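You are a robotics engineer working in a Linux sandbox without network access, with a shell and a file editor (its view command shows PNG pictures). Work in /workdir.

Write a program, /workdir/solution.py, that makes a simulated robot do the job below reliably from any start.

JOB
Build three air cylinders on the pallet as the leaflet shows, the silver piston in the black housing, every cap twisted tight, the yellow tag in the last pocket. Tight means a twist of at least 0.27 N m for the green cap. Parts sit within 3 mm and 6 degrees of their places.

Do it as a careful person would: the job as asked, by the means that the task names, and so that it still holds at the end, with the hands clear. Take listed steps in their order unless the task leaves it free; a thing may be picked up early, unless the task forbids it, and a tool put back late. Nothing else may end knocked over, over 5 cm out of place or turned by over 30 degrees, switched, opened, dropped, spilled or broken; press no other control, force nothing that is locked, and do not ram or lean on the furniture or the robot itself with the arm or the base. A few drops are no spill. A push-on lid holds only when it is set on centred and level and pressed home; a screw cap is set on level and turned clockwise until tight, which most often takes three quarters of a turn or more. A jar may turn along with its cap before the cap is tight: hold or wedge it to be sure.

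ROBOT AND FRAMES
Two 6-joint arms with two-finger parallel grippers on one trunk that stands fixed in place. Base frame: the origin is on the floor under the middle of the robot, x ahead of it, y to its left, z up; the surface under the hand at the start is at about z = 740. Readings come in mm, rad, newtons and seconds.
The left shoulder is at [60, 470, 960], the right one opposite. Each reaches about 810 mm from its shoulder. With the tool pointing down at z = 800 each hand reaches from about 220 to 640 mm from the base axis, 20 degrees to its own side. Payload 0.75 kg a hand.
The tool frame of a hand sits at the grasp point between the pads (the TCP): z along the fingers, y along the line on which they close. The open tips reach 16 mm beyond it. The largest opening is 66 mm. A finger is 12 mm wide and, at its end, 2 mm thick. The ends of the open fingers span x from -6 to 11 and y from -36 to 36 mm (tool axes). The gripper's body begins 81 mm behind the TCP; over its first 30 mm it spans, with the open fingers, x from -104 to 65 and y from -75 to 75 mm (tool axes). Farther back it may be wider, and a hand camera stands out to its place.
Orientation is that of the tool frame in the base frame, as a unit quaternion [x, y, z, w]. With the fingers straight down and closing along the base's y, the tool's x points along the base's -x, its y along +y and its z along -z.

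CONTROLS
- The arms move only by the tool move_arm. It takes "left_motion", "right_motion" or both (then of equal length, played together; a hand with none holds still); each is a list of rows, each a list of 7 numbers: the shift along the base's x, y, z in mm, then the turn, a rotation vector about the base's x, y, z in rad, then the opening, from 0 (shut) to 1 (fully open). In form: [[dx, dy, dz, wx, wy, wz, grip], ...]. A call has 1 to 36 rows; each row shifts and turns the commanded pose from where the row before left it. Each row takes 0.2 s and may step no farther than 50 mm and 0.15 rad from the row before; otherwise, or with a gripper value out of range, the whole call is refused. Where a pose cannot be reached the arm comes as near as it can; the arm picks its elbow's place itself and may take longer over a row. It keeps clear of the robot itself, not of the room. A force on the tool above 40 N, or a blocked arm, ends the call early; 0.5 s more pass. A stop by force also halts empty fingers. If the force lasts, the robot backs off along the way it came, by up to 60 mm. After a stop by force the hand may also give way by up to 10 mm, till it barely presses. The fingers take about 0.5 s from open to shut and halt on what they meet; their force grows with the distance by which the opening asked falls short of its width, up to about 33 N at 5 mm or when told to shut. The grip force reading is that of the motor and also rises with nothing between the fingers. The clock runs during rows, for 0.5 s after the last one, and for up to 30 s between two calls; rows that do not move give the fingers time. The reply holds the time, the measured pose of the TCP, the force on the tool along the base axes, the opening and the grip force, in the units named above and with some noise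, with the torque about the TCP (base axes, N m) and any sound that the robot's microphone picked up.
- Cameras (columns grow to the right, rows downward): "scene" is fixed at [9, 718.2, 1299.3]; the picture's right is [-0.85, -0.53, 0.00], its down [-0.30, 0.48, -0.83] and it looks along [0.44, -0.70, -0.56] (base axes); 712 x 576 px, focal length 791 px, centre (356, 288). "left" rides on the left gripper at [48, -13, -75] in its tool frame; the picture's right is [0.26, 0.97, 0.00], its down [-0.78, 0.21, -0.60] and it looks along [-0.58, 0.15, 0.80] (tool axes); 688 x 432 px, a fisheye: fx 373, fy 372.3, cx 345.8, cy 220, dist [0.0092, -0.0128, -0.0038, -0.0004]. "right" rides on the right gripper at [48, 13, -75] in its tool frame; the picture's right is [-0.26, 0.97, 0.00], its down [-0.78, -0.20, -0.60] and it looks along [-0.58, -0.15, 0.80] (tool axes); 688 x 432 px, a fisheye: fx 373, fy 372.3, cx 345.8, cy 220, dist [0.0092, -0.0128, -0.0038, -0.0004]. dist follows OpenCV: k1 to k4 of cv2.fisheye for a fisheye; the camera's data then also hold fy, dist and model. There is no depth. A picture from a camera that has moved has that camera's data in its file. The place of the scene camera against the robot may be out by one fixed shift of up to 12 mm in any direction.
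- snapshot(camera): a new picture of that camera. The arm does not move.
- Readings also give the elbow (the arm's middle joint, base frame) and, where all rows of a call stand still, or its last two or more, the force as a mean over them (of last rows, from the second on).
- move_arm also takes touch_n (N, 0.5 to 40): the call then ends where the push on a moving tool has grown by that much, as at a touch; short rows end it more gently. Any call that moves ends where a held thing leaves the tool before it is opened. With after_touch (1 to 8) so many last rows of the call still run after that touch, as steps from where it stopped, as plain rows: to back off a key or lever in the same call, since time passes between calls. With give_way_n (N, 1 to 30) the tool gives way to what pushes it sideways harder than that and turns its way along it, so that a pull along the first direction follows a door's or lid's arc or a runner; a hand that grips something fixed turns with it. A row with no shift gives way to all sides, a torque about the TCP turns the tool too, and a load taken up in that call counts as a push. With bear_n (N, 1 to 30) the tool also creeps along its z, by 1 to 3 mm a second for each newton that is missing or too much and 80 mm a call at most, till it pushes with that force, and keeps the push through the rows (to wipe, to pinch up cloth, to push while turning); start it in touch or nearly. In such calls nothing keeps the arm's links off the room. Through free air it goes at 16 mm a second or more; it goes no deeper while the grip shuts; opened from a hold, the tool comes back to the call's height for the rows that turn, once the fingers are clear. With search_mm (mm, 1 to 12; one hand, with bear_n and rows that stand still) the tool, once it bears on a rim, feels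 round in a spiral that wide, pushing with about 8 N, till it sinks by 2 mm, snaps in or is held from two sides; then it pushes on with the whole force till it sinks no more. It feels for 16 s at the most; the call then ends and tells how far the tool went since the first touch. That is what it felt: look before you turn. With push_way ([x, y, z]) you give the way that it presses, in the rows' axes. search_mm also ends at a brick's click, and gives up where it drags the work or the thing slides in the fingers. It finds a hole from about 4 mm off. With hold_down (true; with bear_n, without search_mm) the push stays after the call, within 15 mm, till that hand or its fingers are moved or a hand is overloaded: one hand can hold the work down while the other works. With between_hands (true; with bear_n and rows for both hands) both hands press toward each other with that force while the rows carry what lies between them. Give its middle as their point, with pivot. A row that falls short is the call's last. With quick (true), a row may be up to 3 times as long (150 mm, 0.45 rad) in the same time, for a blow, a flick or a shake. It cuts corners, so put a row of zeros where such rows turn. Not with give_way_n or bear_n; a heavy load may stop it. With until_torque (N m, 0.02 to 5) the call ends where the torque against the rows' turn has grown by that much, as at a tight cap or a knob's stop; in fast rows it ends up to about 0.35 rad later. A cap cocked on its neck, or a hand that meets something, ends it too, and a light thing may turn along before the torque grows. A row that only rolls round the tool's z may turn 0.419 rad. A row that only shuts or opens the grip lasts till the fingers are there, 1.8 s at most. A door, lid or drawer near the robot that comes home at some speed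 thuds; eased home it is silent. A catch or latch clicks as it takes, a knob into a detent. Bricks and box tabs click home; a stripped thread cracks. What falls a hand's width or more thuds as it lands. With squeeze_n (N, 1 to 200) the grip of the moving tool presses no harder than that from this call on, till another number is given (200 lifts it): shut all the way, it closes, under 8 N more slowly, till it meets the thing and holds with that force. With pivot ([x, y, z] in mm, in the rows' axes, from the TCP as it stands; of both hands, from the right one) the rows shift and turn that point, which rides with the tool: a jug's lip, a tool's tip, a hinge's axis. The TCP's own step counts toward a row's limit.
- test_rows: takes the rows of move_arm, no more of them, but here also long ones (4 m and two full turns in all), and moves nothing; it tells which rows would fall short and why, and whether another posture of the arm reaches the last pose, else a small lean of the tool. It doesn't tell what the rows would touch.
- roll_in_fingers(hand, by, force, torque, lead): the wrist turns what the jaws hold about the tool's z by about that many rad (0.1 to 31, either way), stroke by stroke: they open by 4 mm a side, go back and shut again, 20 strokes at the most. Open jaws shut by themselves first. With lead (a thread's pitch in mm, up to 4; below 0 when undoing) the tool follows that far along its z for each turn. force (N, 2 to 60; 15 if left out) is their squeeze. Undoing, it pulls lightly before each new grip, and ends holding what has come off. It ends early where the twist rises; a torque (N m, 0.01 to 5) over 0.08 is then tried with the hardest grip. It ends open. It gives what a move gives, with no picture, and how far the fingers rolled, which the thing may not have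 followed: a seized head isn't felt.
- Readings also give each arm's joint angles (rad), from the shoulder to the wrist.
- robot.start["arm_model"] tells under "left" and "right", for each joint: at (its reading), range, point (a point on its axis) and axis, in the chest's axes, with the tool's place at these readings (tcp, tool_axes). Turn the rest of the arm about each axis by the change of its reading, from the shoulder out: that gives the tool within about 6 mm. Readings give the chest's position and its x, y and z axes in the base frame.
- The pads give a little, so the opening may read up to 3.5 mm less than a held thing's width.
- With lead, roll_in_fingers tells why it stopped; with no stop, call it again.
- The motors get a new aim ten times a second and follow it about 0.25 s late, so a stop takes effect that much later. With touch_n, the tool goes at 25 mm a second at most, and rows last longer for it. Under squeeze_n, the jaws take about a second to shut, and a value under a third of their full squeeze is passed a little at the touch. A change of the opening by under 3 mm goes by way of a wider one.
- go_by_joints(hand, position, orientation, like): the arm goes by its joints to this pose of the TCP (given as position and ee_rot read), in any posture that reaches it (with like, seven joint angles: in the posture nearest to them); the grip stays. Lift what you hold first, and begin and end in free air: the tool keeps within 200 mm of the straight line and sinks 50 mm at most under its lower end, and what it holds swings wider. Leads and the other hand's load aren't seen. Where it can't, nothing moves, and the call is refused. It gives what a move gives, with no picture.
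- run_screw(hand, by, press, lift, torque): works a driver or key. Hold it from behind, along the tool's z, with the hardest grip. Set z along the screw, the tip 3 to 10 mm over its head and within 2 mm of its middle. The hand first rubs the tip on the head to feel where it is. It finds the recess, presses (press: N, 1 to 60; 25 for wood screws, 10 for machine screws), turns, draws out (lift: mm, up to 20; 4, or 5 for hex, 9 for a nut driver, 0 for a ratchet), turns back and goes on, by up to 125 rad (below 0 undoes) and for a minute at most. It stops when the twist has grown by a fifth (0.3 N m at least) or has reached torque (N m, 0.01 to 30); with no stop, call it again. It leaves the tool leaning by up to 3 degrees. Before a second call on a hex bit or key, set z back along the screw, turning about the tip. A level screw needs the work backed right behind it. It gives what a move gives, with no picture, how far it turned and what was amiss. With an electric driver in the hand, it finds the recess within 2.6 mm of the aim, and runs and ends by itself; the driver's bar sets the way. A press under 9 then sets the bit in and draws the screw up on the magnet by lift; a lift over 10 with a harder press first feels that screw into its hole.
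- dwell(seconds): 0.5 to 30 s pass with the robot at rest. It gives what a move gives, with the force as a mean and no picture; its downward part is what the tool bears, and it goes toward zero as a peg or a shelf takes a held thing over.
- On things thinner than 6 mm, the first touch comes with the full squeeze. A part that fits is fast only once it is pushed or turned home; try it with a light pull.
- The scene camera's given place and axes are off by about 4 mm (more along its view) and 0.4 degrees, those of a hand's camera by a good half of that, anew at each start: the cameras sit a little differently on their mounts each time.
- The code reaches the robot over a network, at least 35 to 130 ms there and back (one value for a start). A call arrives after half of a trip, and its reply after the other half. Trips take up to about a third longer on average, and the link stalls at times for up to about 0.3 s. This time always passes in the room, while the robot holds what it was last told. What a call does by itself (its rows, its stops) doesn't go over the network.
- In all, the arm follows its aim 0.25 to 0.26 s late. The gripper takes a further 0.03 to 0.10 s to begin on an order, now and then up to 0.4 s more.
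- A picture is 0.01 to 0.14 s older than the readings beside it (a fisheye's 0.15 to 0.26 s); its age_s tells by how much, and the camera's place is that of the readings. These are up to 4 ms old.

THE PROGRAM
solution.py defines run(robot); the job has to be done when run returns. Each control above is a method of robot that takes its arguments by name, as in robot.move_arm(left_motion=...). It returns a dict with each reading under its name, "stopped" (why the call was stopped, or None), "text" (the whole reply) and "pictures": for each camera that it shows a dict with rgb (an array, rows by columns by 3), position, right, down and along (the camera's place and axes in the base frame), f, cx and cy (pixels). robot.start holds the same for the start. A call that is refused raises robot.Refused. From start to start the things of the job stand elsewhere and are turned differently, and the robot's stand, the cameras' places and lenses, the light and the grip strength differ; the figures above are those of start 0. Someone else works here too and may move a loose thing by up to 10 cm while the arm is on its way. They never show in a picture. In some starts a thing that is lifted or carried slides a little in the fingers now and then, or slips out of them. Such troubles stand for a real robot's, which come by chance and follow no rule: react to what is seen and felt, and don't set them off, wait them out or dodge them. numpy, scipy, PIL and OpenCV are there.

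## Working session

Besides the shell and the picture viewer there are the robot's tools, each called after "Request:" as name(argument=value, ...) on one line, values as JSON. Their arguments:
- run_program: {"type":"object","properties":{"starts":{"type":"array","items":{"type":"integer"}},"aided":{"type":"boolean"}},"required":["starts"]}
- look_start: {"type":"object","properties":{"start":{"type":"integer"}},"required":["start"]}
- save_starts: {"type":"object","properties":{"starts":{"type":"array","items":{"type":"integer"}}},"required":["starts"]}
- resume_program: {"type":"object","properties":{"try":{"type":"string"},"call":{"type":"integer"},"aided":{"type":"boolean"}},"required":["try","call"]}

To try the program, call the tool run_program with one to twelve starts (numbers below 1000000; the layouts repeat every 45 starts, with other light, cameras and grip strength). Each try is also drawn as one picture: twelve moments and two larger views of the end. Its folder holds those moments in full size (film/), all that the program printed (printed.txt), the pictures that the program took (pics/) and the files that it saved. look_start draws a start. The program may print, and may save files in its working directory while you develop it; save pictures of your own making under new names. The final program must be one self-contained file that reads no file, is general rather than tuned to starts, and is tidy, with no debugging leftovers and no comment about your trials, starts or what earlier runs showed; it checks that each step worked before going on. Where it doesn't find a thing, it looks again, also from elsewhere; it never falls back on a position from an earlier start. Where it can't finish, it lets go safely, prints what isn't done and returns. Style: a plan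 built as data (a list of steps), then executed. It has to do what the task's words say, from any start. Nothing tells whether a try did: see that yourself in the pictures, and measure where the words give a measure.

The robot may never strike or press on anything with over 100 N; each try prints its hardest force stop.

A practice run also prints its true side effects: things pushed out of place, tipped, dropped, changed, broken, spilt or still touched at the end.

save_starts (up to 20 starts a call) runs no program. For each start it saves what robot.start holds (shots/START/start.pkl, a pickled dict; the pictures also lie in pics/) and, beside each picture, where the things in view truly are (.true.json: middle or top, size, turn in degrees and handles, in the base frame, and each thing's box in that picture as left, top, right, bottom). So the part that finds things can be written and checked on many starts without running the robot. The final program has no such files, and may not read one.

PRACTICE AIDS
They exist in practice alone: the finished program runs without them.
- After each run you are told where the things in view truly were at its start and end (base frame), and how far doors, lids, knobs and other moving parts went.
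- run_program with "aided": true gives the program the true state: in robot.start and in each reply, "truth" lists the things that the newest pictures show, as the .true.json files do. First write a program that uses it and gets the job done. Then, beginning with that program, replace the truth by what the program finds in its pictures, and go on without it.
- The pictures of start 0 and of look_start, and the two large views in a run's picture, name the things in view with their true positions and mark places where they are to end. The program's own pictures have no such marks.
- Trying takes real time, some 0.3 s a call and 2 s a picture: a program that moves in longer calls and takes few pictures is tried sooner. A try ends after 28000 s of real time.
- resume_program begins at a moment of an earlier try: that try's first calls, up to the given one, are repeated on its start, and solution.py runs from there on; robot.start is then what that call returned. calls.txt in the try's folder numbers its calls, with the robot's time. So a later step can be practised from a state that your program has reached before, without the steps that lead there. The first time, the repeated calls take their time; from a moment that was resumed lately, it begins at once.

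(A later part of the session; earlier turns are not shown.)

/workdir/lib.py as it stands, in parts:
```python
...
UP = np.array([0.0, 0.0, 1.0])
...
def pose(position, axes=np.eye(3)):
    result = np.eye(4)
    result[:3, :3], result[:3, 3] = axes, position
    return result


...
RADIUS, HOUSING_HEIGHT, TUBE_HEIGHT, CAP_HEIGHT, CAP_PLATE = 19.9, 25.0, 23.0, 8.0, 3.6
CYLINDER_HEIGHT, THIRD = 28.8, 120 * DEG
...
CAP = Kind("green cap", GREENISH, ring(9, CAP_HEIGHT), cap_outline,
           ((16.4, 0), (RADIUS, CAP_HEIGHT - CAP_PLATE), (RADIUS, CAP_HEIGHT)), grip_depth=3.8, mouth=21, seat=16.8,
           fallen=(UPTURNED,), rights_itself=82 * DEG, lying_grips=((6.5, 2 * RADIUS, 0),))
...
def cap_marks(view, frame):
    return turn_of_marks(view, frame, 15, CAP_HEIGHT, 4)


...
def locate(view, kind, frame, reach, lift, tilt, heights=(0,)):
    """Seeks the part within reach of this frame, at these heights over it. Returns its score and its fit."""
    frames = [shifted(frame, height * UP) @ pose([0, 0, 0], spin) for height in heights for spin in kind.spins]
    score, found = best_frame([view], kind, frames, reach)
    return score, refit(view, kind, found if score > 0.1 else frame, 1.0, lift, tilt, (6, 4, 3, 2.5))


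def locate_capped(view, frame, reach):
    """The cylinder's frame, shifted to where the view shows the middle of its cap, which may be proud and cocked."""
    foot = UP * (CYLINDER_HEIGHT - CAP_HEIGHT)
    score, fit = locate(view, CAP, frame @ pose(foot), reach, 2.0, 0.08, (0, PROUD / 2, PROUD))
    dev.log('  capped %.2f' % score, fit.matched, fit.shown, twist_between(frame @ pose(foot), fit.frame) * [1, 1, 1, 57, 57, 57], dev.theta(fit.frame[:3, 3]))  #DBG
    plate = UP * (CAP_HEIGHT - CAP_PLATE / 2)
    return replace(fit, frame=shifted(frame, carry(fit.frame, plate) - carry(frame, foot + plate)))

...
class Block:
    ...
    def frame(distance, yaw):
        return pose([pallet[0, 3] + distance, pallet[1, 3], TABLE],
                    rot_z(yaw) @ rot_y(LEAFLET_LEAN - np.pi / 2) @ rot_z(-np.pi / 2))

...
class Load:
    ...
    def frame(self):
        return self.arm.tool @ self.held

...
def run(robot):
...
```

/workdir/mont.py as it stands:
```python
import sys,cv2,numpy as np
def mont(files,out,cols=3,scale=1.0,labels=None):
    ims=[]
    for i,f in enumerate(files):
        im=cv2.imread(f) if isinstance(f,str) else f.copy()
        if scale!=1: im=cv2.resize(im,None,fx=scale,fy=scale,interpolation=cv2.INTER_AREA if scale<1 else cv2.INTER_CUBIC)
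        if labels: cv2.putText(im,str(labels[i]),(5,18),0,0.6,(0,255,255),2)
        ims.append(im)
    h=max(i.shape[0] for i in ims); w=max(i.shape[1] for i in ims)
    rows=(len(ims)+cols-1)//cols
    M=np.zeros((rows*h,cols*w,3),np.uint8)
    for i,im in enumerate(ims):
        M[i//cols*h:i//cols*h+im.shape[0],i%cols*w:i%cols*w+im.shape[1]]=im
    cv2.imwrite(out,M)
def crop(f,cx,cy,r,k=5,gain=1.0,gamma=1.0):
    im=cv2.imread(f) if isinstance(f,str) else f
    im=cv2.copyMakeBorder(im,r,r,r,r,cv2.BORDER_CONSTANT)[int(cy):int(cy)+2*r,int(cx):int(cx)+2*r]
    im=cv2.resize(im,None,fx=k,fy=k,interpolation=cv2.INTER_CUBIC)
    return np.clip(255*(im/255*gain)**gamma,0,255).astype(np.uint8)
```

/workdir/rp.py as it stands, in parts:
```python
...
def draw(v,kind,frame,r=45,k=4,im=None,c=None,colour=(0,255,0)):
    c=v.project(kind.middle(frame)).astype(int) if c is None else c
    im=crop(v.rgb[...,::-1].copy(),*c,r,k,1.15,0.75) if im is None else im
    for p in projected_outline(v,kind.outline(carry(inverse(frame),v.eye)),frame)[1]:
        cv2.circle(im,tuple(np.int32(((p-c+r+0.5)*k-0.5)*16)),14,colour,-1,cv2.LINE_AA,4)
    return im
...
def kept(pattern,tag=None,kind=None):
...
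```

View /workdir/v/a.png

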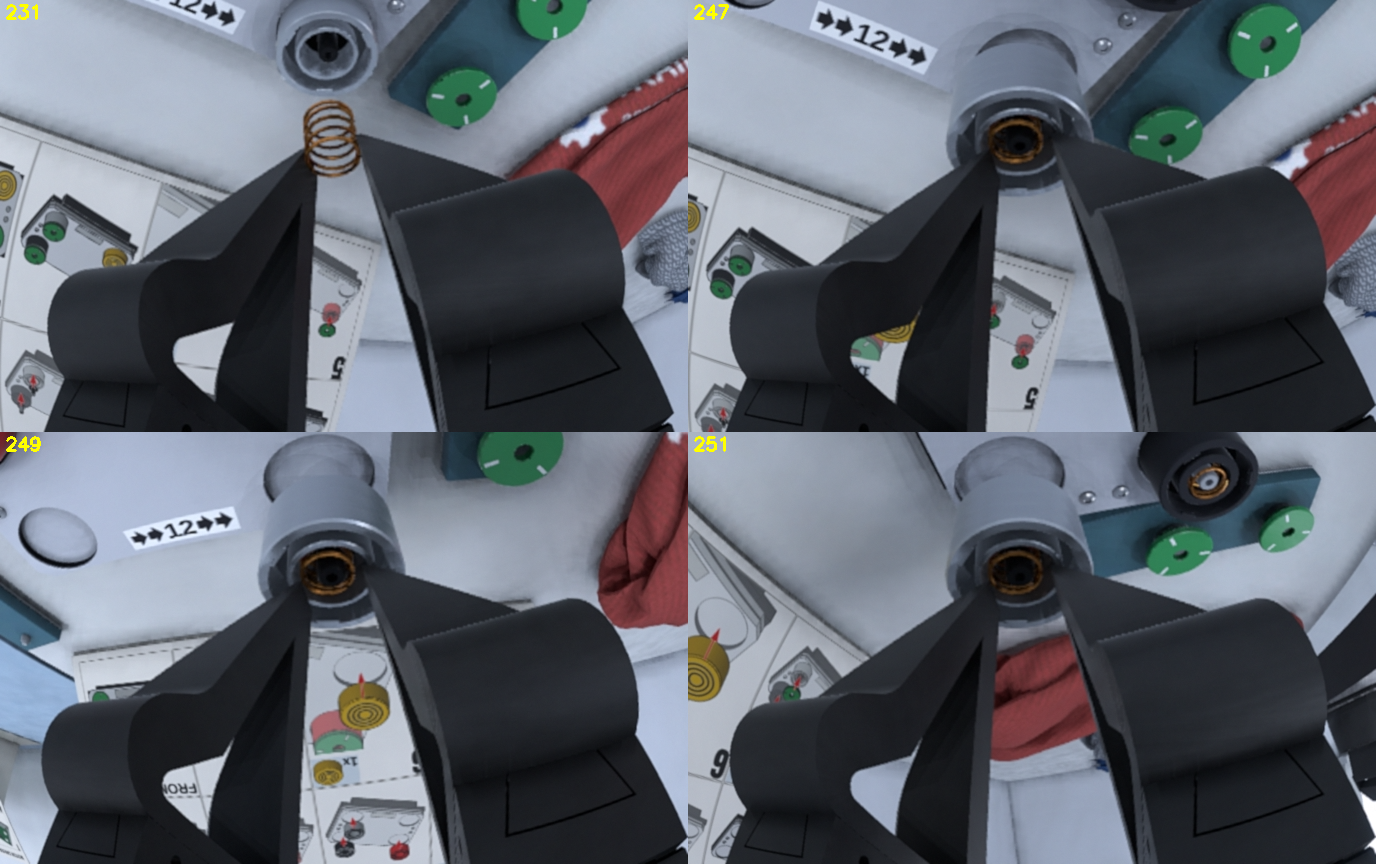

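```bash
cd /workdir; cat > t23.py <<'E'
from rp import *
dev.log=lambda *a:0
ims=[];lab=[]
for v in kept('040_start33',('sight','cap'),('cylinder',)):
    fit=locate_capped(v,v.k['frame'],8); fr=fit.frame@pose(UP*(CYLINDER_HEIGHT-CAP_HEIGHT))
    c=cap_marks(v,fr)[1]; print(v.n,v.tag,'%.2f %.2f'%(fit.share,c))
    if v.n>520: ims.append(draw(v,CAP,fr,70,2)); lab.append('%d %.2f'%(v.n,c))
mont(ims[:8],'v/a.png',4,1,lab)
import collections
cs=[]
for v in kept('040_start[34]?',('sight',),('cylinder','green cap')):
    if v.run.endswith(('33','34')): continue
    if v.k['kind']=='cylinder': fr=locate_capped(v,v.k['frame'],8).frame@pose(UP*(CYLINDER_HEIGHT-CAP_HEIGHT))
    else: fr=locate(v,CAP,v.k['frame'],13,2,0.003)[1].frame
    cs.append(cap_marks(v,fr)[1])
print(np.sort(cs).round(2))
E
python3 t23.py
```

```text
Traceback (most recent call last):
  File "/workdir/t23.py", line 5, in <module>
    fit=locate_capped(v,v.k['frame'],8); fr=fit.frame@pose(UP*(CYLINDER_HEIGHT-CAP_HEIGHT))
  File "/workdir/lib.py", line 1100, in locate_capped
    dev.log('  capped %.2f' % score, fit.matched, fit.shown, twist_between(frame @ pose(foot), fit.frame) * [1, 1, 1, 57, 57, 57], dev.theta(fit.frame[:3, 3]))  #DBG
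                                                                                                                                   ~~~~~~~~~^^^^^^^^^^^^^^^^^^
  File "/workdir/dev.py", line 82, in theta
    T=[t for t in (R.truth or []) if np.linalg.norm(np.subtract(t['centre'],p))<45]; h=[t for t in T if 'housing' in t['name']]; c=[t for t in T if 'green' in t['name']]
                   ^^^^^^^
AttributeError: 'NoneType' object has no attribute 'truth'
```

```bash
cd /workdir && wc -l src/*.py && cat build.sh && cat variants.json && cat src/k_twist.py
```

```text
   125 src/a_geometry.py
   247 src/b_view.py
   272 src/c_arm.py
   179 src/d_pallet.py
   279 src/e_parts.py
    53 src/f_room.py
    81 src/g_survey.py
   358 src/h_bench.py
   222 src/i_planner.py
   246 src/j_handling.py
   159 src/k_twist.py
   152 src/l_job.py
  2373 total
#!/bin/bash
# usage: build.sh [extra.py] -> development solution.py = src + extra ; build.sh final -> clean solution.py
cd /workdir
(echo "import sys; sys.path.insert(0,'/workdir'); import dev"; cat src/*.py) > lib.py
if [ "$1" = final ]; then cat src/*.py | grep -v '#DBG' > solution.py; else cat lib.py $1 > solution.py; fi
["r40",[{}]]


# ---------------------------------------------------------------------------- tightening a cap

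MEETING = np.array([340.0, 50.0, 900.0])  # where one hand holds a cylinder's foot for the other, y to its own side
SIDE_HEADING, SIDE_GRIP, SIDE_GRIP_HEIGHT = 97 * DEG, np.array([TIP[0], 0.0, 11.0]), 6.0
RIM_GRIP_DEPTH, CENTRING_HEIGHT, CARRYING_HEIGHT = 2.5, 20.5, 12.0
RUB_RADIUS, TWIST_STEP, TWIST_STEPS, RAMP_STEPS = 4.0, 4 * DEG, 33, 14
# Torques in N m: what the wrist takes to turn a free cap at the most, and how much more it takes
# once the cap draws down, once it is tight and at its stop.
FREE_TORQUE, RAMP_TORQUE, TIGHT_TORQUE, STOP_TORQUE = 0.18, 0.09, 0.3, 0.42


class Twister:
    """Tightens the cap of a lifted cylinder: the other hand holds the housing, which would turn along in its pocket."""

    def __init__(self, handler, pocket, housing):
        self.handler, self.bench, self.load = handler, handler.bench, handler.load
        self.pocket, self.housing = pocket, housing
        self.arm, self.helper = self.load.arm, self.load.arm.other
        self.proud = np.clip(self.load.part.frame[2, 3] - self.load.part.level, 0, PROUD)
        self.hold = self.carrying = None
        self.tightening = 0  # in how many steps the torque has grown before a stop; a sudden stop counts as one

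    def present(self):
        """Holds the cylinder out in the middle, with the fingers closing crosswise to the helper's."""
        foot = MEETING * [1, self.arm.side, 1]
        axes = tool_axes(self.arm.side * (SIDE_HEADING - np.pi / 2), heading_and_lean(self.arm.tool)[1])
        self.carrying = self.load.upright_at(foot, pose(foot, axes))
        self.bench.travel(self.arm, self.carrying)

    def hold_housing(self, attempt):
        helper, axes = self.helper, tool_axes(self.arm.side * SIDE_HEADING, np.pi / 2)
        frame = shifted(self.load.frame, -self.proud * UP)

        def tool(back):
            return pose(carry(frame, UP * SIDE_GRIP_HEIGHT) - axes @ (SIDE_GRIP + [0, 0, back]), axes)

        self.load.feel()
        helper.set_opening(62)
        if not attempt:
            self.bench.travel(helper, tool(80), rest=0, alone=False)
        for back, doubt, reaches in ((50 + 15 * attempt, 5, (28, 22, 15, 10, 6, 4, 3)), (25, 1.5, (8, 5, 3, 2.5))):
            helper.move(tool(back), step=10, rest=1)
            view = self.bench.look(helper)
            dev.keep('side', view, kind=self.housing.name, frame=frame)  #DBG
            fit = refit(view, self.housing, frame, doubt, doubt, 0.015, reaches)
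            dev.log(dev.n(), ' side', fit.matched, fit.shown, twist_between(frame, fit.frame) * [1, 1, 1, 57, 57, 57])  #DBG
            if fit.share < 0.4:
                raise Setback(f"the {helper.name} hand does not make out the housing")
            frame = fit.frame
        helper.move(tool(0), step=7)
        target = carry(tool(0), SIDE_GRIP)
        helper.line_up(SIDE_GRIP, target, 1.2, by=ELBOW, tries=4)
        helper.relax()
        dev.log(dev.n(), ' side error', carry(helper.tool, SIDE_GRIP) - target, 'proud %.1f' % self.proud)  #DBG
        helper.set_opening(0)
        hold = Load(helper, self.load.part, inverse(helper.tool) @ shifted(self.load.frame, -self.proud * UP),
                    self.load.width)
        hold.feel()
        self.hold = self.handler.load = hold

    def see_cap(self):
        """The frame of a cylinder whose cap is where the hand sees the cap."""
        view = self.bench.look(self.arm)
        dev.keep('cap', view, kind='cylinder', frame=self.hold.frame)  #DBG
        fit = locate_capped(view, self.hold.frame, 8)
        if fit.share < 0.4:
            raise Setback("the cap is not to be seen")
        return fit.frame

    def take_anew(self, axes, target_at, tolerance):
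        """Lets go of the cylinder that the helper holds, and pinches it by these axes at a point that goes by its cap."""
        arm, point = self.arm, pinch_point(heading_and_lean(axes)[1])
        arm.relax()
        arm.set_opening(52)
        self.hold.feel()
        above = carry(self.hold.frame, UP * (CYLINDER_HEIGHT + PROUD + 7))
        arm.move(shifted(arm.tool, UP * max(above[2] - lowest_tip(arm.tool), 0)), step=5)
        arm.move(pose(above + 2 * UP - axes @ point, axes), rest=1)
        cap = self.see_cap()
        arm.move(pose(target_at(cap) - axes @ point, axes), step=4)
        for _ in range(4):
            arm.line_up(point, target_at(cap), 0.7 * tolerance, by=ELBOW, tries=5)
            arm.relax()
            cap = self.see_cap()
            dev.log(dev.n(), ' regrip error', carry(arm.tool, point) - target_at(cap))  #DBG
            if (abs(carry(arm.tool, point) - target_at(cap)) < [1.5 * tolerance, 1.5 * tolerance, tolerance]).all():
                break
        arm.set_opening(0)
        self.load.held = inverse(arm.tool) @ cap
        self.load.held[1, 3] -= carry(inverse(arm.tool), target_at(cap))[1]
        dev.log(dev.n(), ' shut %.1f' % arm.opening)  #DBG
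        self.load.feel()

    def along_axis(self, heading):
        return turn(np.cross(UP, self.hold.frame[:3, 2])) @ tool_axes(heading, 0)

    def take_both(self, axes, height):
        """Pinches cap and housing together. They are equally wide, so the flat pads centre one on the other."""
        self.take_anew(axes, lambda cap: np.r_[cap[:2, 3], self.hold.frame[2, 3] + height], 1.5)

    def twist(self, press):
        """Presses on the cap, rubs it round into its seat and turns it clockwise. Returns whether it has come to a stop."""
        arm, torques = self.arm, []
        pressed = shifted(arm.tool, -press * UP)
        arm.move(pressed, step=2, trust=0)
        if not self.tightening:
            rub = [shifted(pressed, RUB_RADIUS * rot_z(k * 45 * DEG)[:, 0] - UP * k / 8) for k in range(12)]
            arm.move(*rub, shifted(pressed, -2 * UP), step=3, trust=0)
            dev.log(dev.n(), ' rubbed', twist_between(pressed, arm.tool)[:3], arm.force); dev.peek(arm); dev.log('  peek', dev.theta(self.hold.frame[:3, 3] + 20 * UP))  #DBG
        for step in range(TWIST_STEPS + RAMP_STEPS):
            arm.send([arm.command @ pose(TIP, rot_z(TWIST_STEP)) @ pose(-TIP)])
            torques.append(-arm.moment @ arm.read[:3, 2])
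            rise = np.array(torques) - min(np.median(torques[:6]), FREE_TORQUE)
            if rise[-1] > STOP_TORQUE or np.sum(rise[-10:-3] > TIGHT_TORQUE) >= 3:
                last = rise[-RAMP_STEPS:]
                self.tightening += max(1, np.sum((last > RAMP_TORQUE) & (last < TIGHT_TORQUE)))
                dev.log(dev.n(), ' TWIST', *['%.0f' % (100 * t) for t in torques], 'ramp', self.tightening, dev.sound())  #DBG
                return True
            if step >= TWIST_STEPS and rise[-3:].mean() < RAMP_TORQUE:
                break
        dev.log(dev.n(), ' TWIST no stop', *['%.0f' % (100 * t) for t in torques])  #DBG
        return False

    def turn_home(self, attempt):
        """Twists the cap to its stop. One that has not taken twice is centred on the housing first."""
        if attempt > 1 and not self.tightening:
            for swing in (np.pi / 2, np.pi):
                self.take_both(self.along_axis(self.arm.side * (SIDE_HEADING - swing)), CENTRING_HEIGHT)
        depth = RIM_GRIP_DEPTH - 0.3 * self.tightening
        self.take_anew(self.along_axis(self.arm.bearing(self.hold.frame[:3, 3]) + 60 * DEG),
                       lambda cap: carry(cap, UP * (CYLINDER_HEIGHT - depth)), 0.8)
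        if not self.twist(press=3 + attempt):
            raise Setback("the cap turns but does not take")
        if self.tightening < 3:
            raise Setback("the cap has stopped without growing tighter first")
        self.bench.tight.add(self.pocket)

    def hand_back(self):
        """Takes the cylinder back from the helper. The hand that is then empty withdraws."""
        try:
            if self.hold:
                persist(lambda attempt: self.take_both(self.carrying[:3, :3], CARRYING_HEIGHT), 4)
                self.handler.load = self.load
        finally:
            empty = self.handler.load.arm.other
            empty.relax()
            empty.set_opening(62)
            empty.move(empty.tool @ pose([0, 0, -80]), step=10)
            self.bench.park(empty)

    def tighten(self):
        self.present()
        try:
            persist(self.hold_housing, 3)
            persist(self.turn_home, 6)
        finally:
            self.hand_back()
```

```bash
cd /workdir && cat src/j_handling.py
```

```text
# ---------------------------------------------------------------------------- handling a part

# Where a part is tried, from the middle of its place as that is seen.
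SEARCH = [np.zeros(3)] * 2 + [1.1 * rot_z(k * 144 * DEG)[:, 0] for k in range(5)]


def backed_off(tool, distance=30.0):
    """The pose drawn back along the fingers by this distance at least, and till they are above all parts."""
    return tool @ pose([0, 0, -max(distance, (LOOKOUT_HEIGHT - lowest_tip(tool)) / -tool[2, 2])])


def with_marks(view, frame):
    """A cap's frame, turned so that its x points at one of its marks."""
    yaw, clear = cap_marks(view, frame)
    dev.log('  marks %.0f %.2f' % (yaw / DEG, clear))  #DBG
    return frame @ pose([0, 0, 0], rot_z(yaw - yaw_of(frame))) if clear > CLEAR_MARKS else frame


def without(view, kind, frame):
    """The view with what this part covers marked as hidden."""
    view = copy.copy(view)
    view.hide(carry(frame, kind.rims), 4)
    return view


@dataclass
class Load:
    """A part in a hand, with its frame in the tool's."""
    arm: Arm
    part: Part
    held: np.ndarray
    width: float

    @property
    def frame(self):
        return self.arm.tool @ self.held

    def upright_at(self, foot, tool, yaw=None):
        """The pose, turned much like this one, at which the part stands upright with its foot there."""
        axes = turn(np.cross(tool[:3, :3] @ self.held[:3, 2], UP)) @ tool[:3, :3]
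        if yaw is not None:
            axes = rot_z(wrap(yaw - yaw_of(axes @ self.held[:3, :3]), THIRD)) @ axes
        return pose(foot - axes @ self.held[:3, 3], axes)

    @property
    def is_held(self):
        return self.width - 3.5 < self.arm.opening < self.width + 2

    def feel(self):
        if not self.is_held:
            raise Setback(f"the {self.arm.name} hand does not hold the {self.part.kind.name}")

    def see(self, view):
        """Corrects where the part sits in the fingers."""
        self.feel()
        kind, frame = self.part.kind, self.frame
        dev.keep('held', view, kind=kind.name, frame=frame)  #DBG
        score, fit = locate(view, kind, frame, 5, 0.2 if kind.drop else 1.0, 0.025)
        dev.log('  held', kind.name, '%.2f' % score, fit.matched, fit.shown, twist_between(self.held, inverse(self.arm.tool) @ fit.frame) * [1, 1, 1, 57, 57, 57], (inverse(self.arm.tool) @ fit.frame)[:3, 3])  #DBG
        self.held = inverse(self.arm.tool) @ (with_marks(view, fit.frame) if kind is CAP else fit.frame)


class Handler:
    """Takes parts up, sets them down and puts them into their places."""

    def __init__(self, bench):
        self.bench = bench
        self.load = None

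    def sight(self, view, part):
        """Finds the part in a close view, near where it is thought to be. Returns whether it is there.

        A cap that shows no marks is upside down. Which end of a fallen part is which does not show from above.
        """
        kind, places, reach = part.kind, [part.middle], 13
        dev.keep('sight', view, kind=kind.name, frame=part.frame, level=part.level)  #DBG
        if kind is SPRING:
            places, reach = likely_places([view], kind, part.level, norm(MAP - part.middle[:2]) < 18, 2), 4
        usual = [frame for place in places for frame in kind.postures(place, part.level, kind.tilts)]
        fallen = [frame for frame in kind.postures(part.middle, part.level, kind.fallen)
                  if (kind is CAP or not part.upright) and frame[:2, 2] @ part.frame[:2, 2] > -0.5]
        for frames in filter(None, (usual, fallen)):
            score, frame = best_frame([view], kind, frames, reach)
            dev.log(' sight', kind.name, '%.2f' % score, kind.middle(frame), kind.middle(frame) - part.middle, round(tilt_of(frame) / DEG), dev.near(part.middle))  #DBG
            if score > kind.least_score:
                part.frame, part.score = frame, max(part.score, score)
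                if self.refine(view, part, 2.0) and not (kind is CAP and part.upright
                                                         and cap_marks(view, part.frame)[1] < CLEAR_MARKS):
                    return True
        return False

    @staticmethod
    def refine(view, part, doubt):
        if part.kind is CYLINDER and part.upright:
            fit = locate_capped(view, part.frame, 2 * doubt)
        else:
            fit = refit(view, part.kind, part.frame, doubt, 0.2 if part.kind.drop else doubt,
                        0.003 if part.upright else 0.04, (6, 4, 3, 2.5))
        dev.log('  refine', fit.matched, fit.shown, twist_between(part.frame, fit.frame) * [1, 1, 1, 57, 57, 57], part.kind.middle(fit.frame))  #DBG
        part.frame = with_marks(view, fit.frame) if part.kind is CAP else fit.frame
        return fit.share > 0.35

    def approach(self, planner, direct):
        """Brings a hand over the part and looks, till what it sees bears a move out. None if it finds no such move."""
        move, part = planner.next_move(direct), planner.part
        overheads = self.bench.overheads(part.middle)
        for _ in range(4):
            if move.pick:
                arm, lookout = move.pick.arm, backed_off(move.pick.tool)
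                dev.log(dev.n(), 'plan', part.kind.name, '%.1f' % move.cost, move.pick.arm.name, np.array(heading_and_lean(move.pick.tool) + heading_and_lean(move.put.tool)) / DEG, move.spot)  #DBG
            elif overheads:
                arm, lookout = overheads.pop(0)
                dev.log(dev.n(), 'no plan', part.kind.name)  #DBG
            else:
                break
            arm.want_opening(MAX_OPENING)
            self.bench.travel(arm, lookout)
            if not self.sight(self.bench.look(arm), part):
                self.bench.failures += [move.pick] if move.pick else []
                return None
            move = planner.next_move(direct)
            if move.pick and move.pick.arm is arm and norm(twist_between(lookout, move.pick.tool)[3:]) < 18 * DEG:
                return move
            planner.inertia *= 3
        return None

    def pick(self, part, grasp):
        """Takes the part and lifts it a little. Returns whether the fingers have found it."""
        arm, seen = grasp.arm, part.middle
        arm.want_opening(grasp.opening)
        arm.move(arm.hover(grasp.tool, grasp.entry + 8), step=15, rest=1)
        if not self.refine(self.bench.look(arm), part, 1.0):
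            self.bench.failures.append(grasp)
            raise Setback(f"the {part.kind.name} is no longer under the hand")
        point = pinch_point(grasp.lean)
        target = carry(grasp.tool, point) + part.middle - seen
        arm.line_up(point, target, 0.7)
        path = arm.sink(point, target[2] - 3.5 * (not part.upright))
        arm.drive(arm.course(path), path[-1])
        arm.relax()
        dev.log(dev.n(), ' pick error', carry(arm.tool, point) - target, 'opening %.1f' % arm.opening)  #DBG
        if part.upright and abs(carry(arm.tool, point) - target)[2] > (1.3 if part.kind is CAP else 2.5):
            arm.line_up(point, target, 1.0, by=ELBOW, tries=4)
            arm.relax()
            dev.log(dev.n(), ' pick error', carry(arm.tool, point) - target)  #DBG
        arm.set_opening(0)
        held = inverse(arm.tool) @ part.frame
        held[1, 3] -= part.kind.middle(held)[1]
        dev.log(dev.n(), ' shut %.1f' % arm.opening, held[:3, 3])  #DBG
        self.load = Load(arm, part, held, grasp.width)
        if not self.load.is_held:
            self.bench.failures.append(grasp)
            self.let_go(arm, grasp.opening)
            return False
        self.bench.loose.remove(part)
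        arm.move(shifted(arm.tool, 14 * UP), step=5, trust=0)
        return True

    def let_go(self, arm, opening):
        """Opens the fingers and draws them back to where the camera sees the part."""
        self.load = None
        arm.relax()
        arm.set_opening(opening)
        tool = arm.tool
        arm.move(shifted(tool, 16 * UP), step=6)
        arm.move(backed_off(tool, 35))
        arm.set_opening(MAX_OPENING)

    def set_down(self, put, spot):
        load, kind = self.load, self.load.part.kind
        self.bench.travel(load.arm, backed_off(put.tool))
        load.see(self.bench.look(load.arm))
        axes = put.tool[:3, :3] @ load.held[:3, :3]
        tool = kind.resting(axes, spot, TABLE) @ inverse(load.held)
        load.arm.move(shifted(tool, 8 * UP), step=15)
        load.arm.move(shifted(tool, -3 * UP), step=3, trust=0)
        dev.log(dev.n(), ' set down', twist_between(tool, load.arm.tool)[:3], 'tilt %.0f' % (tilt_of(load.frame) / DEG), load.arm.force)  #DBG
        load.part.frame, load.part.level = kind.settled(tool @ load.held, TABLE), TABLE
        self.bench.loose.append(load.part)
        self.let_go(load.arm, min(2 * kind.radius + GAP + 4, MAX_OPENING))

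    def insert(self, put, pocket):
        """Lowers the load into its place and lets go; where it sticks, tries again round about."""
        load, arm, kind = self.load, self.load.arm, self.load.part.kind
        yaw = self.bench.gaps(pocket) if kind is CAP else None
        mouth = self.bench.pocket(pocket) + UP * kind.mouth
        for attempt, aside in enumerate(SEARCH):
            lookout = load.upright_at(mouth, put.tool, yaw) @ pose([-10 - 8 * (kind is CAP), 0, -42])
            if attempt:
                arm.move(shifted(arm.tool, 12 * UP), lookout, step=10, rest=1)
                self.bench.calibration.loosen_pallet(1.5, 0.7 * DEG)
            else:
                self.bench.travel(arm, lookout)
            view = self.bench.look(arm)
            bare = without(view, kind, load.frame)
            mouth = self.bench.see_pocket(bare, pocket) + UP * kind.mouth
            view.camera = bare.camera
            load.see(view)
            aside = aside + dev.offset(kind, pocket)  #DBG
            if self.push_in(load.upright_at(mouth + aside, put.tool, yaw), mouth + aside):
                return self.let_go(arm, put.opening)
        self.bench.failures.append(put)
        raise Setback(f"the {kind.name} does not go in")

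    def nudge(self, grasp, part, pocket):
        """Shuts the fingers loosely about the housing's axis, so that a part which has stuck there is centred and falls in."""
        arm, point = grasp.arm, pinch_point(grasp.lean)
        self.bench.travel(arm, backed_off(grasp.tool, 40))
        view = self.bench.look(arm)
        view.hide(carry(part.frame, np.r_[ring(10, 0), ring(12, part.kind.height)]))
        target = np.r_[self.bench.see_pocket(view, pocket)[:2], NUDGE_HEIGHT]
        arm.want_opening(2 * RADIUS)
        arm.move(arm.hover(shifted(grasp.tool, target - carry(grasp.tool, point)), part.kind.height + 4), step=15)
        arm.line_up(point, target, 0.5)
        path = arm.sink(point, target[2])
        arm.drive(arm.course(path), path[-1])
        arm.relax()
        arm.set_opening(grasp.width + 0.7)
        dev.log(dev.n(), ' nudged', carry(arm.tool, point) - target, arm.opening, arm.name, np.array(heading_and_lean(grasp.tool)) / DEG)  #DBG
        self.let_go(arm, 2 * RADIUS)

    def push_in(self, tool, mouth):
        """Takes the load's foot to the mouth and down from there. Returns whether it may be let go.

        A piston or spring that catches on the edge of the bore slides in once it is free, and a cap is seated later.
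        """
        load, arm, kind, foot = self.load, self.load.arm, self.load.part.kind, self.load.held[:3, 3]
        arm.move(arm.hover(tool, 8), step=10)
        lined = arm.line_up(foot, mouth + 0.8 * UP, 0.4)
        dev.log('  lined', lined, (lambda q: arm.place_of(q, foot) - mouth)(arm.sink(foot, mouth[2])[-1]))  #DBG
        path = arm.sink(foot, mouth[2] - (2.5 if kind is CAP else 4), step=3)
        arm.drive(arm.course(path), path[-1], trust=0)
        dev.log('  sunk', load.frame[:3, 3] - mouth, arm.force, 'lean %.0f' % (heading_and_lean(tool)[1] / DEG))  #DBG
        load.feel()
        depth = mouth[2] - load.frame[2, 3]
        if kind.drop and depth > 2.5:
            rim = mouth[2] - kind.mouth + RIM - PALLET_TOP
            arm.move(shifted(arm.tool, -UP * np.clip(lowest_tip(arm.tool) - rim - 1.5, 0, 9 - depth)), step=2.5, trust=0)
        if kind.mouth:
            return True
        if depth < POCKET_DEPTH - 0.5:
            arm.move(shifted(arm.tool, mouth - load.frame[:3, 3] - UP * (POCKET_DEPTH + 2.5)), step=2.5, trust=0)
        dev.log(dev.n(), ' pushed', kind.name, load.frame[:3, 3] - mouth, arm.force)  #DBG
        return mouth[2] - load.frame[2, 3] > 2.4
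```

```bash
cd /workdir && cat src/l_job.py
```

```text
# ---------------------------------------------------------------------------- the job

@dataclass(frozen=True)
class Step:
    action: str
    kind: Kind
    pocket: str

    def __str__(self):
        return f"{self.action} the {self.kind.name} ({self.pocket} pocket)"


CYLINDERS = {"back left": (RED_HOUSING, BLACK_PISTON, SPRING),
             "back right": (BLACK_HOUSING, SILVER_PISTON, SPRING),
             "front right": (SILVER_HOUSING, BLACK_PISTON, SPRING)}
PLAN = ([Step("fit", kinds[layer], pocket) for layer in range(3) for pocket, kinds in CYLINDERS.items()]
        + [step for pocket in CYLINDERS for step in (Step("fit", CAP, pocket), Step("tighten", CYLINDER, pocket))]
        + [Step("fit", TAG, "front left")])
TRIES, NUDGES = 8, 4


def repair(pocket):
    """The steps that put a cylinder together again after it has fallen apart."""
    shell, *inner = CYLINDERS[pocket]
    return ([Step("clear", kind, pocket) for kind in (CAP, *inner)] + [Step("fit", shell, pocket)]
            + [Step("refit", kind, pocket) for kind in inner] + [Step("fit", CAP, pocket)])


class Builder:
    """Carries out the steps of the plan and checks each."""

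    def __init__(self, robot):
        self.bench = Bench(robot, [step.kind for step in PLAN if step.action == "fit"])
        self.handler = Handler(self.bench)
        self.left = list(PLAN)

    def choose(self, kind, pocket):
        """The planner for that loose part of this kind which is the easiest to fit, or is already over the pocket."""
        planners = [Planner(self.bench, part, pocket) for part in self.bench.loose if part.kind is kind]
        return min(planners, default=None,
                   key=lambda planner: (planner.part.level <= PALLET_TOP, planner.next_move(detours=False).cost))

    def take(self, kind, planner, direct=True):
        """Takes up the planner's part and returns the move to go on with. Where that fails, looks over the table."""
        move = planner and self.handler.approach(planner, direct)
        if not (move and self.handler.pick(planner.part, move.pick)):
            self.bench.look_again([kind], planner and planner.part)
            raise Setback(f"no {kind.name} could be taken where one had been seen")
        return move

    def fetch(self, kind, pocket):
        """Takes a part of this kind into a hand that can put it into the pocket. Returns the grasp for that."""
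        planner = self.choose(kind, pocket)
        for _ in range(5):
            move = self.take(kind, planner)
            if move.spot is None:
                return move.put
            self.handler.set_down(move.put, move.spot)
            planner = Planner(self.bench, planner.part, pocket)
        raise Setback(f"the {kind.name} does not come within reach")

    def put_in(self, kind, pocket, put):
        """Puts the held part into its place, and looks whether it sits there. One that should fall in is helped along."""
        bench = self.bench
        self.handler.insert(put, pocket)
        part = Part(kind, pose(bench.pocket(pocket) + kind.mouth * UP), PALLET_TOP + kind.mouth)
        nudges = NUDGES if kind.drop else 0
        while not bench.inspect(put.arm, kind, pocket):
            dev.log('RESULT', False, dev.near(bench.pocket(pocket) + 10 * UP, 45))  #DBG
            if not nudges:
                bench.loose.append(part)
                raise Setback(f"the {kind.name} does not sit in its place")
            put, nudges = Planner(bench, part, pocket).crosswise(put), nudges - 1
            self.handler.nudge(put, part, pocket)
        dev.log('RESULT', True, dev.near(bench.pocket(pocket) + 10 * UP, 45))  #DBG
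        bench.note_fitted(kind, pocket)

    def fit(self, kind, pocket):
        self.put_in(kind, pocket, self.fetch(kind, pocket))

    def refit(self, kind, pocket):
        """Fits the part unless it has stayed in its housing."""
        if self.bench.inspect(self.bench.working, kind, pocket):
            self.bench.note_fitted(kind, pocket)
        else:
            self.fit(kind, pocket)

    def clear(self, kind, pocket):
        """Moves a part of this kind that has fallen on the pallet to the table."""
        for part in [part for part in self.bench.loose if part.kind is kind and part.level > PEG_TOP and part.believed]:
            move = self.take(kind, Planner(self.bench, part, pocket), direct=False)
            self.handler.set_down(move.put, move.spot)

    def tighten(self, kind, pocket):
        """Lifts the cylinder out, tightens its cap between both hands and puts it back."""
        bench = self.bench
        if bench.filled[pocket]:
            bench.note_lifted(pocket)
        elif pocket not in bench.tight and not any(part.kind is kind and part.believed for part in bench.loose):
            self.left[:0] = repair(pocket)
            bench.note_apart([*CYLINDERS[pocket], CAP])
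            raise Setback("it has fallen apart")
        put = self.fetch(kind, pocket)
        if pocket not in bench.tight:
            Twister(self.handler, pocket, CYLINDERS[pocket][0]).tighten()
        self.put_in(kind, pocket, put)

    def recover(self, pocket):
        """Sets down what is still held, or looks where it has fallen."""
        bench, load = self.bench, self.handler.load
        if load and load.is_held:
            move = Planner(bench, load.part, pocket).way_out(load)
            if move.put is None:
                raise Setback(f"there is no room to set the {load.part.kind.name} down")
            self.handler.set_down(move.put, move.spot)
        elif load:
            self.handler.load = None
            bench.travel(load.arm, load.arm.raised(load.arm.tool, TRAVEL_HEIGHT))
            bench.look_again([load.part.kind])

    def work(self):
        """Carries out the steps that are left, till one has failed too often."""
        setbacks = collections.Counter()
        while self.left and setbacks[self.left[0]] < TRIES:
            step = self.left[0]
            dev.log('=====', step, dev.clock())  #DBG
            try:
                getattr(self, step.action)(step.kind, step.pocket)
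                self.left.pop(0)
            except Setback as reason:
                print(f"{step}: {reason}")
                dev.log(dev.n(), 'SETBACK', reason)  #DBG
                setbacks[step] += 1
                persist(lambda attempt: self.recover(step.pocket), 4)


def run(robot):
    robot = dev.start(robot)  #DBG
    builder = Builder(robot)
    dev.prepare(builder)  #DBG
    try:
        persist(builder.bench.survey, 3)
        builder.work()
        for arm in builder.bench.arms:
            builder.bench.park(arm)
    except (Setback, robot.Refused) as reason:
        print(reason)
    for step in builder.left:
        print("not done:", step)
    dev.log('GAVE UP' if builder.left else 'done', dev.clock())  #DBG
```

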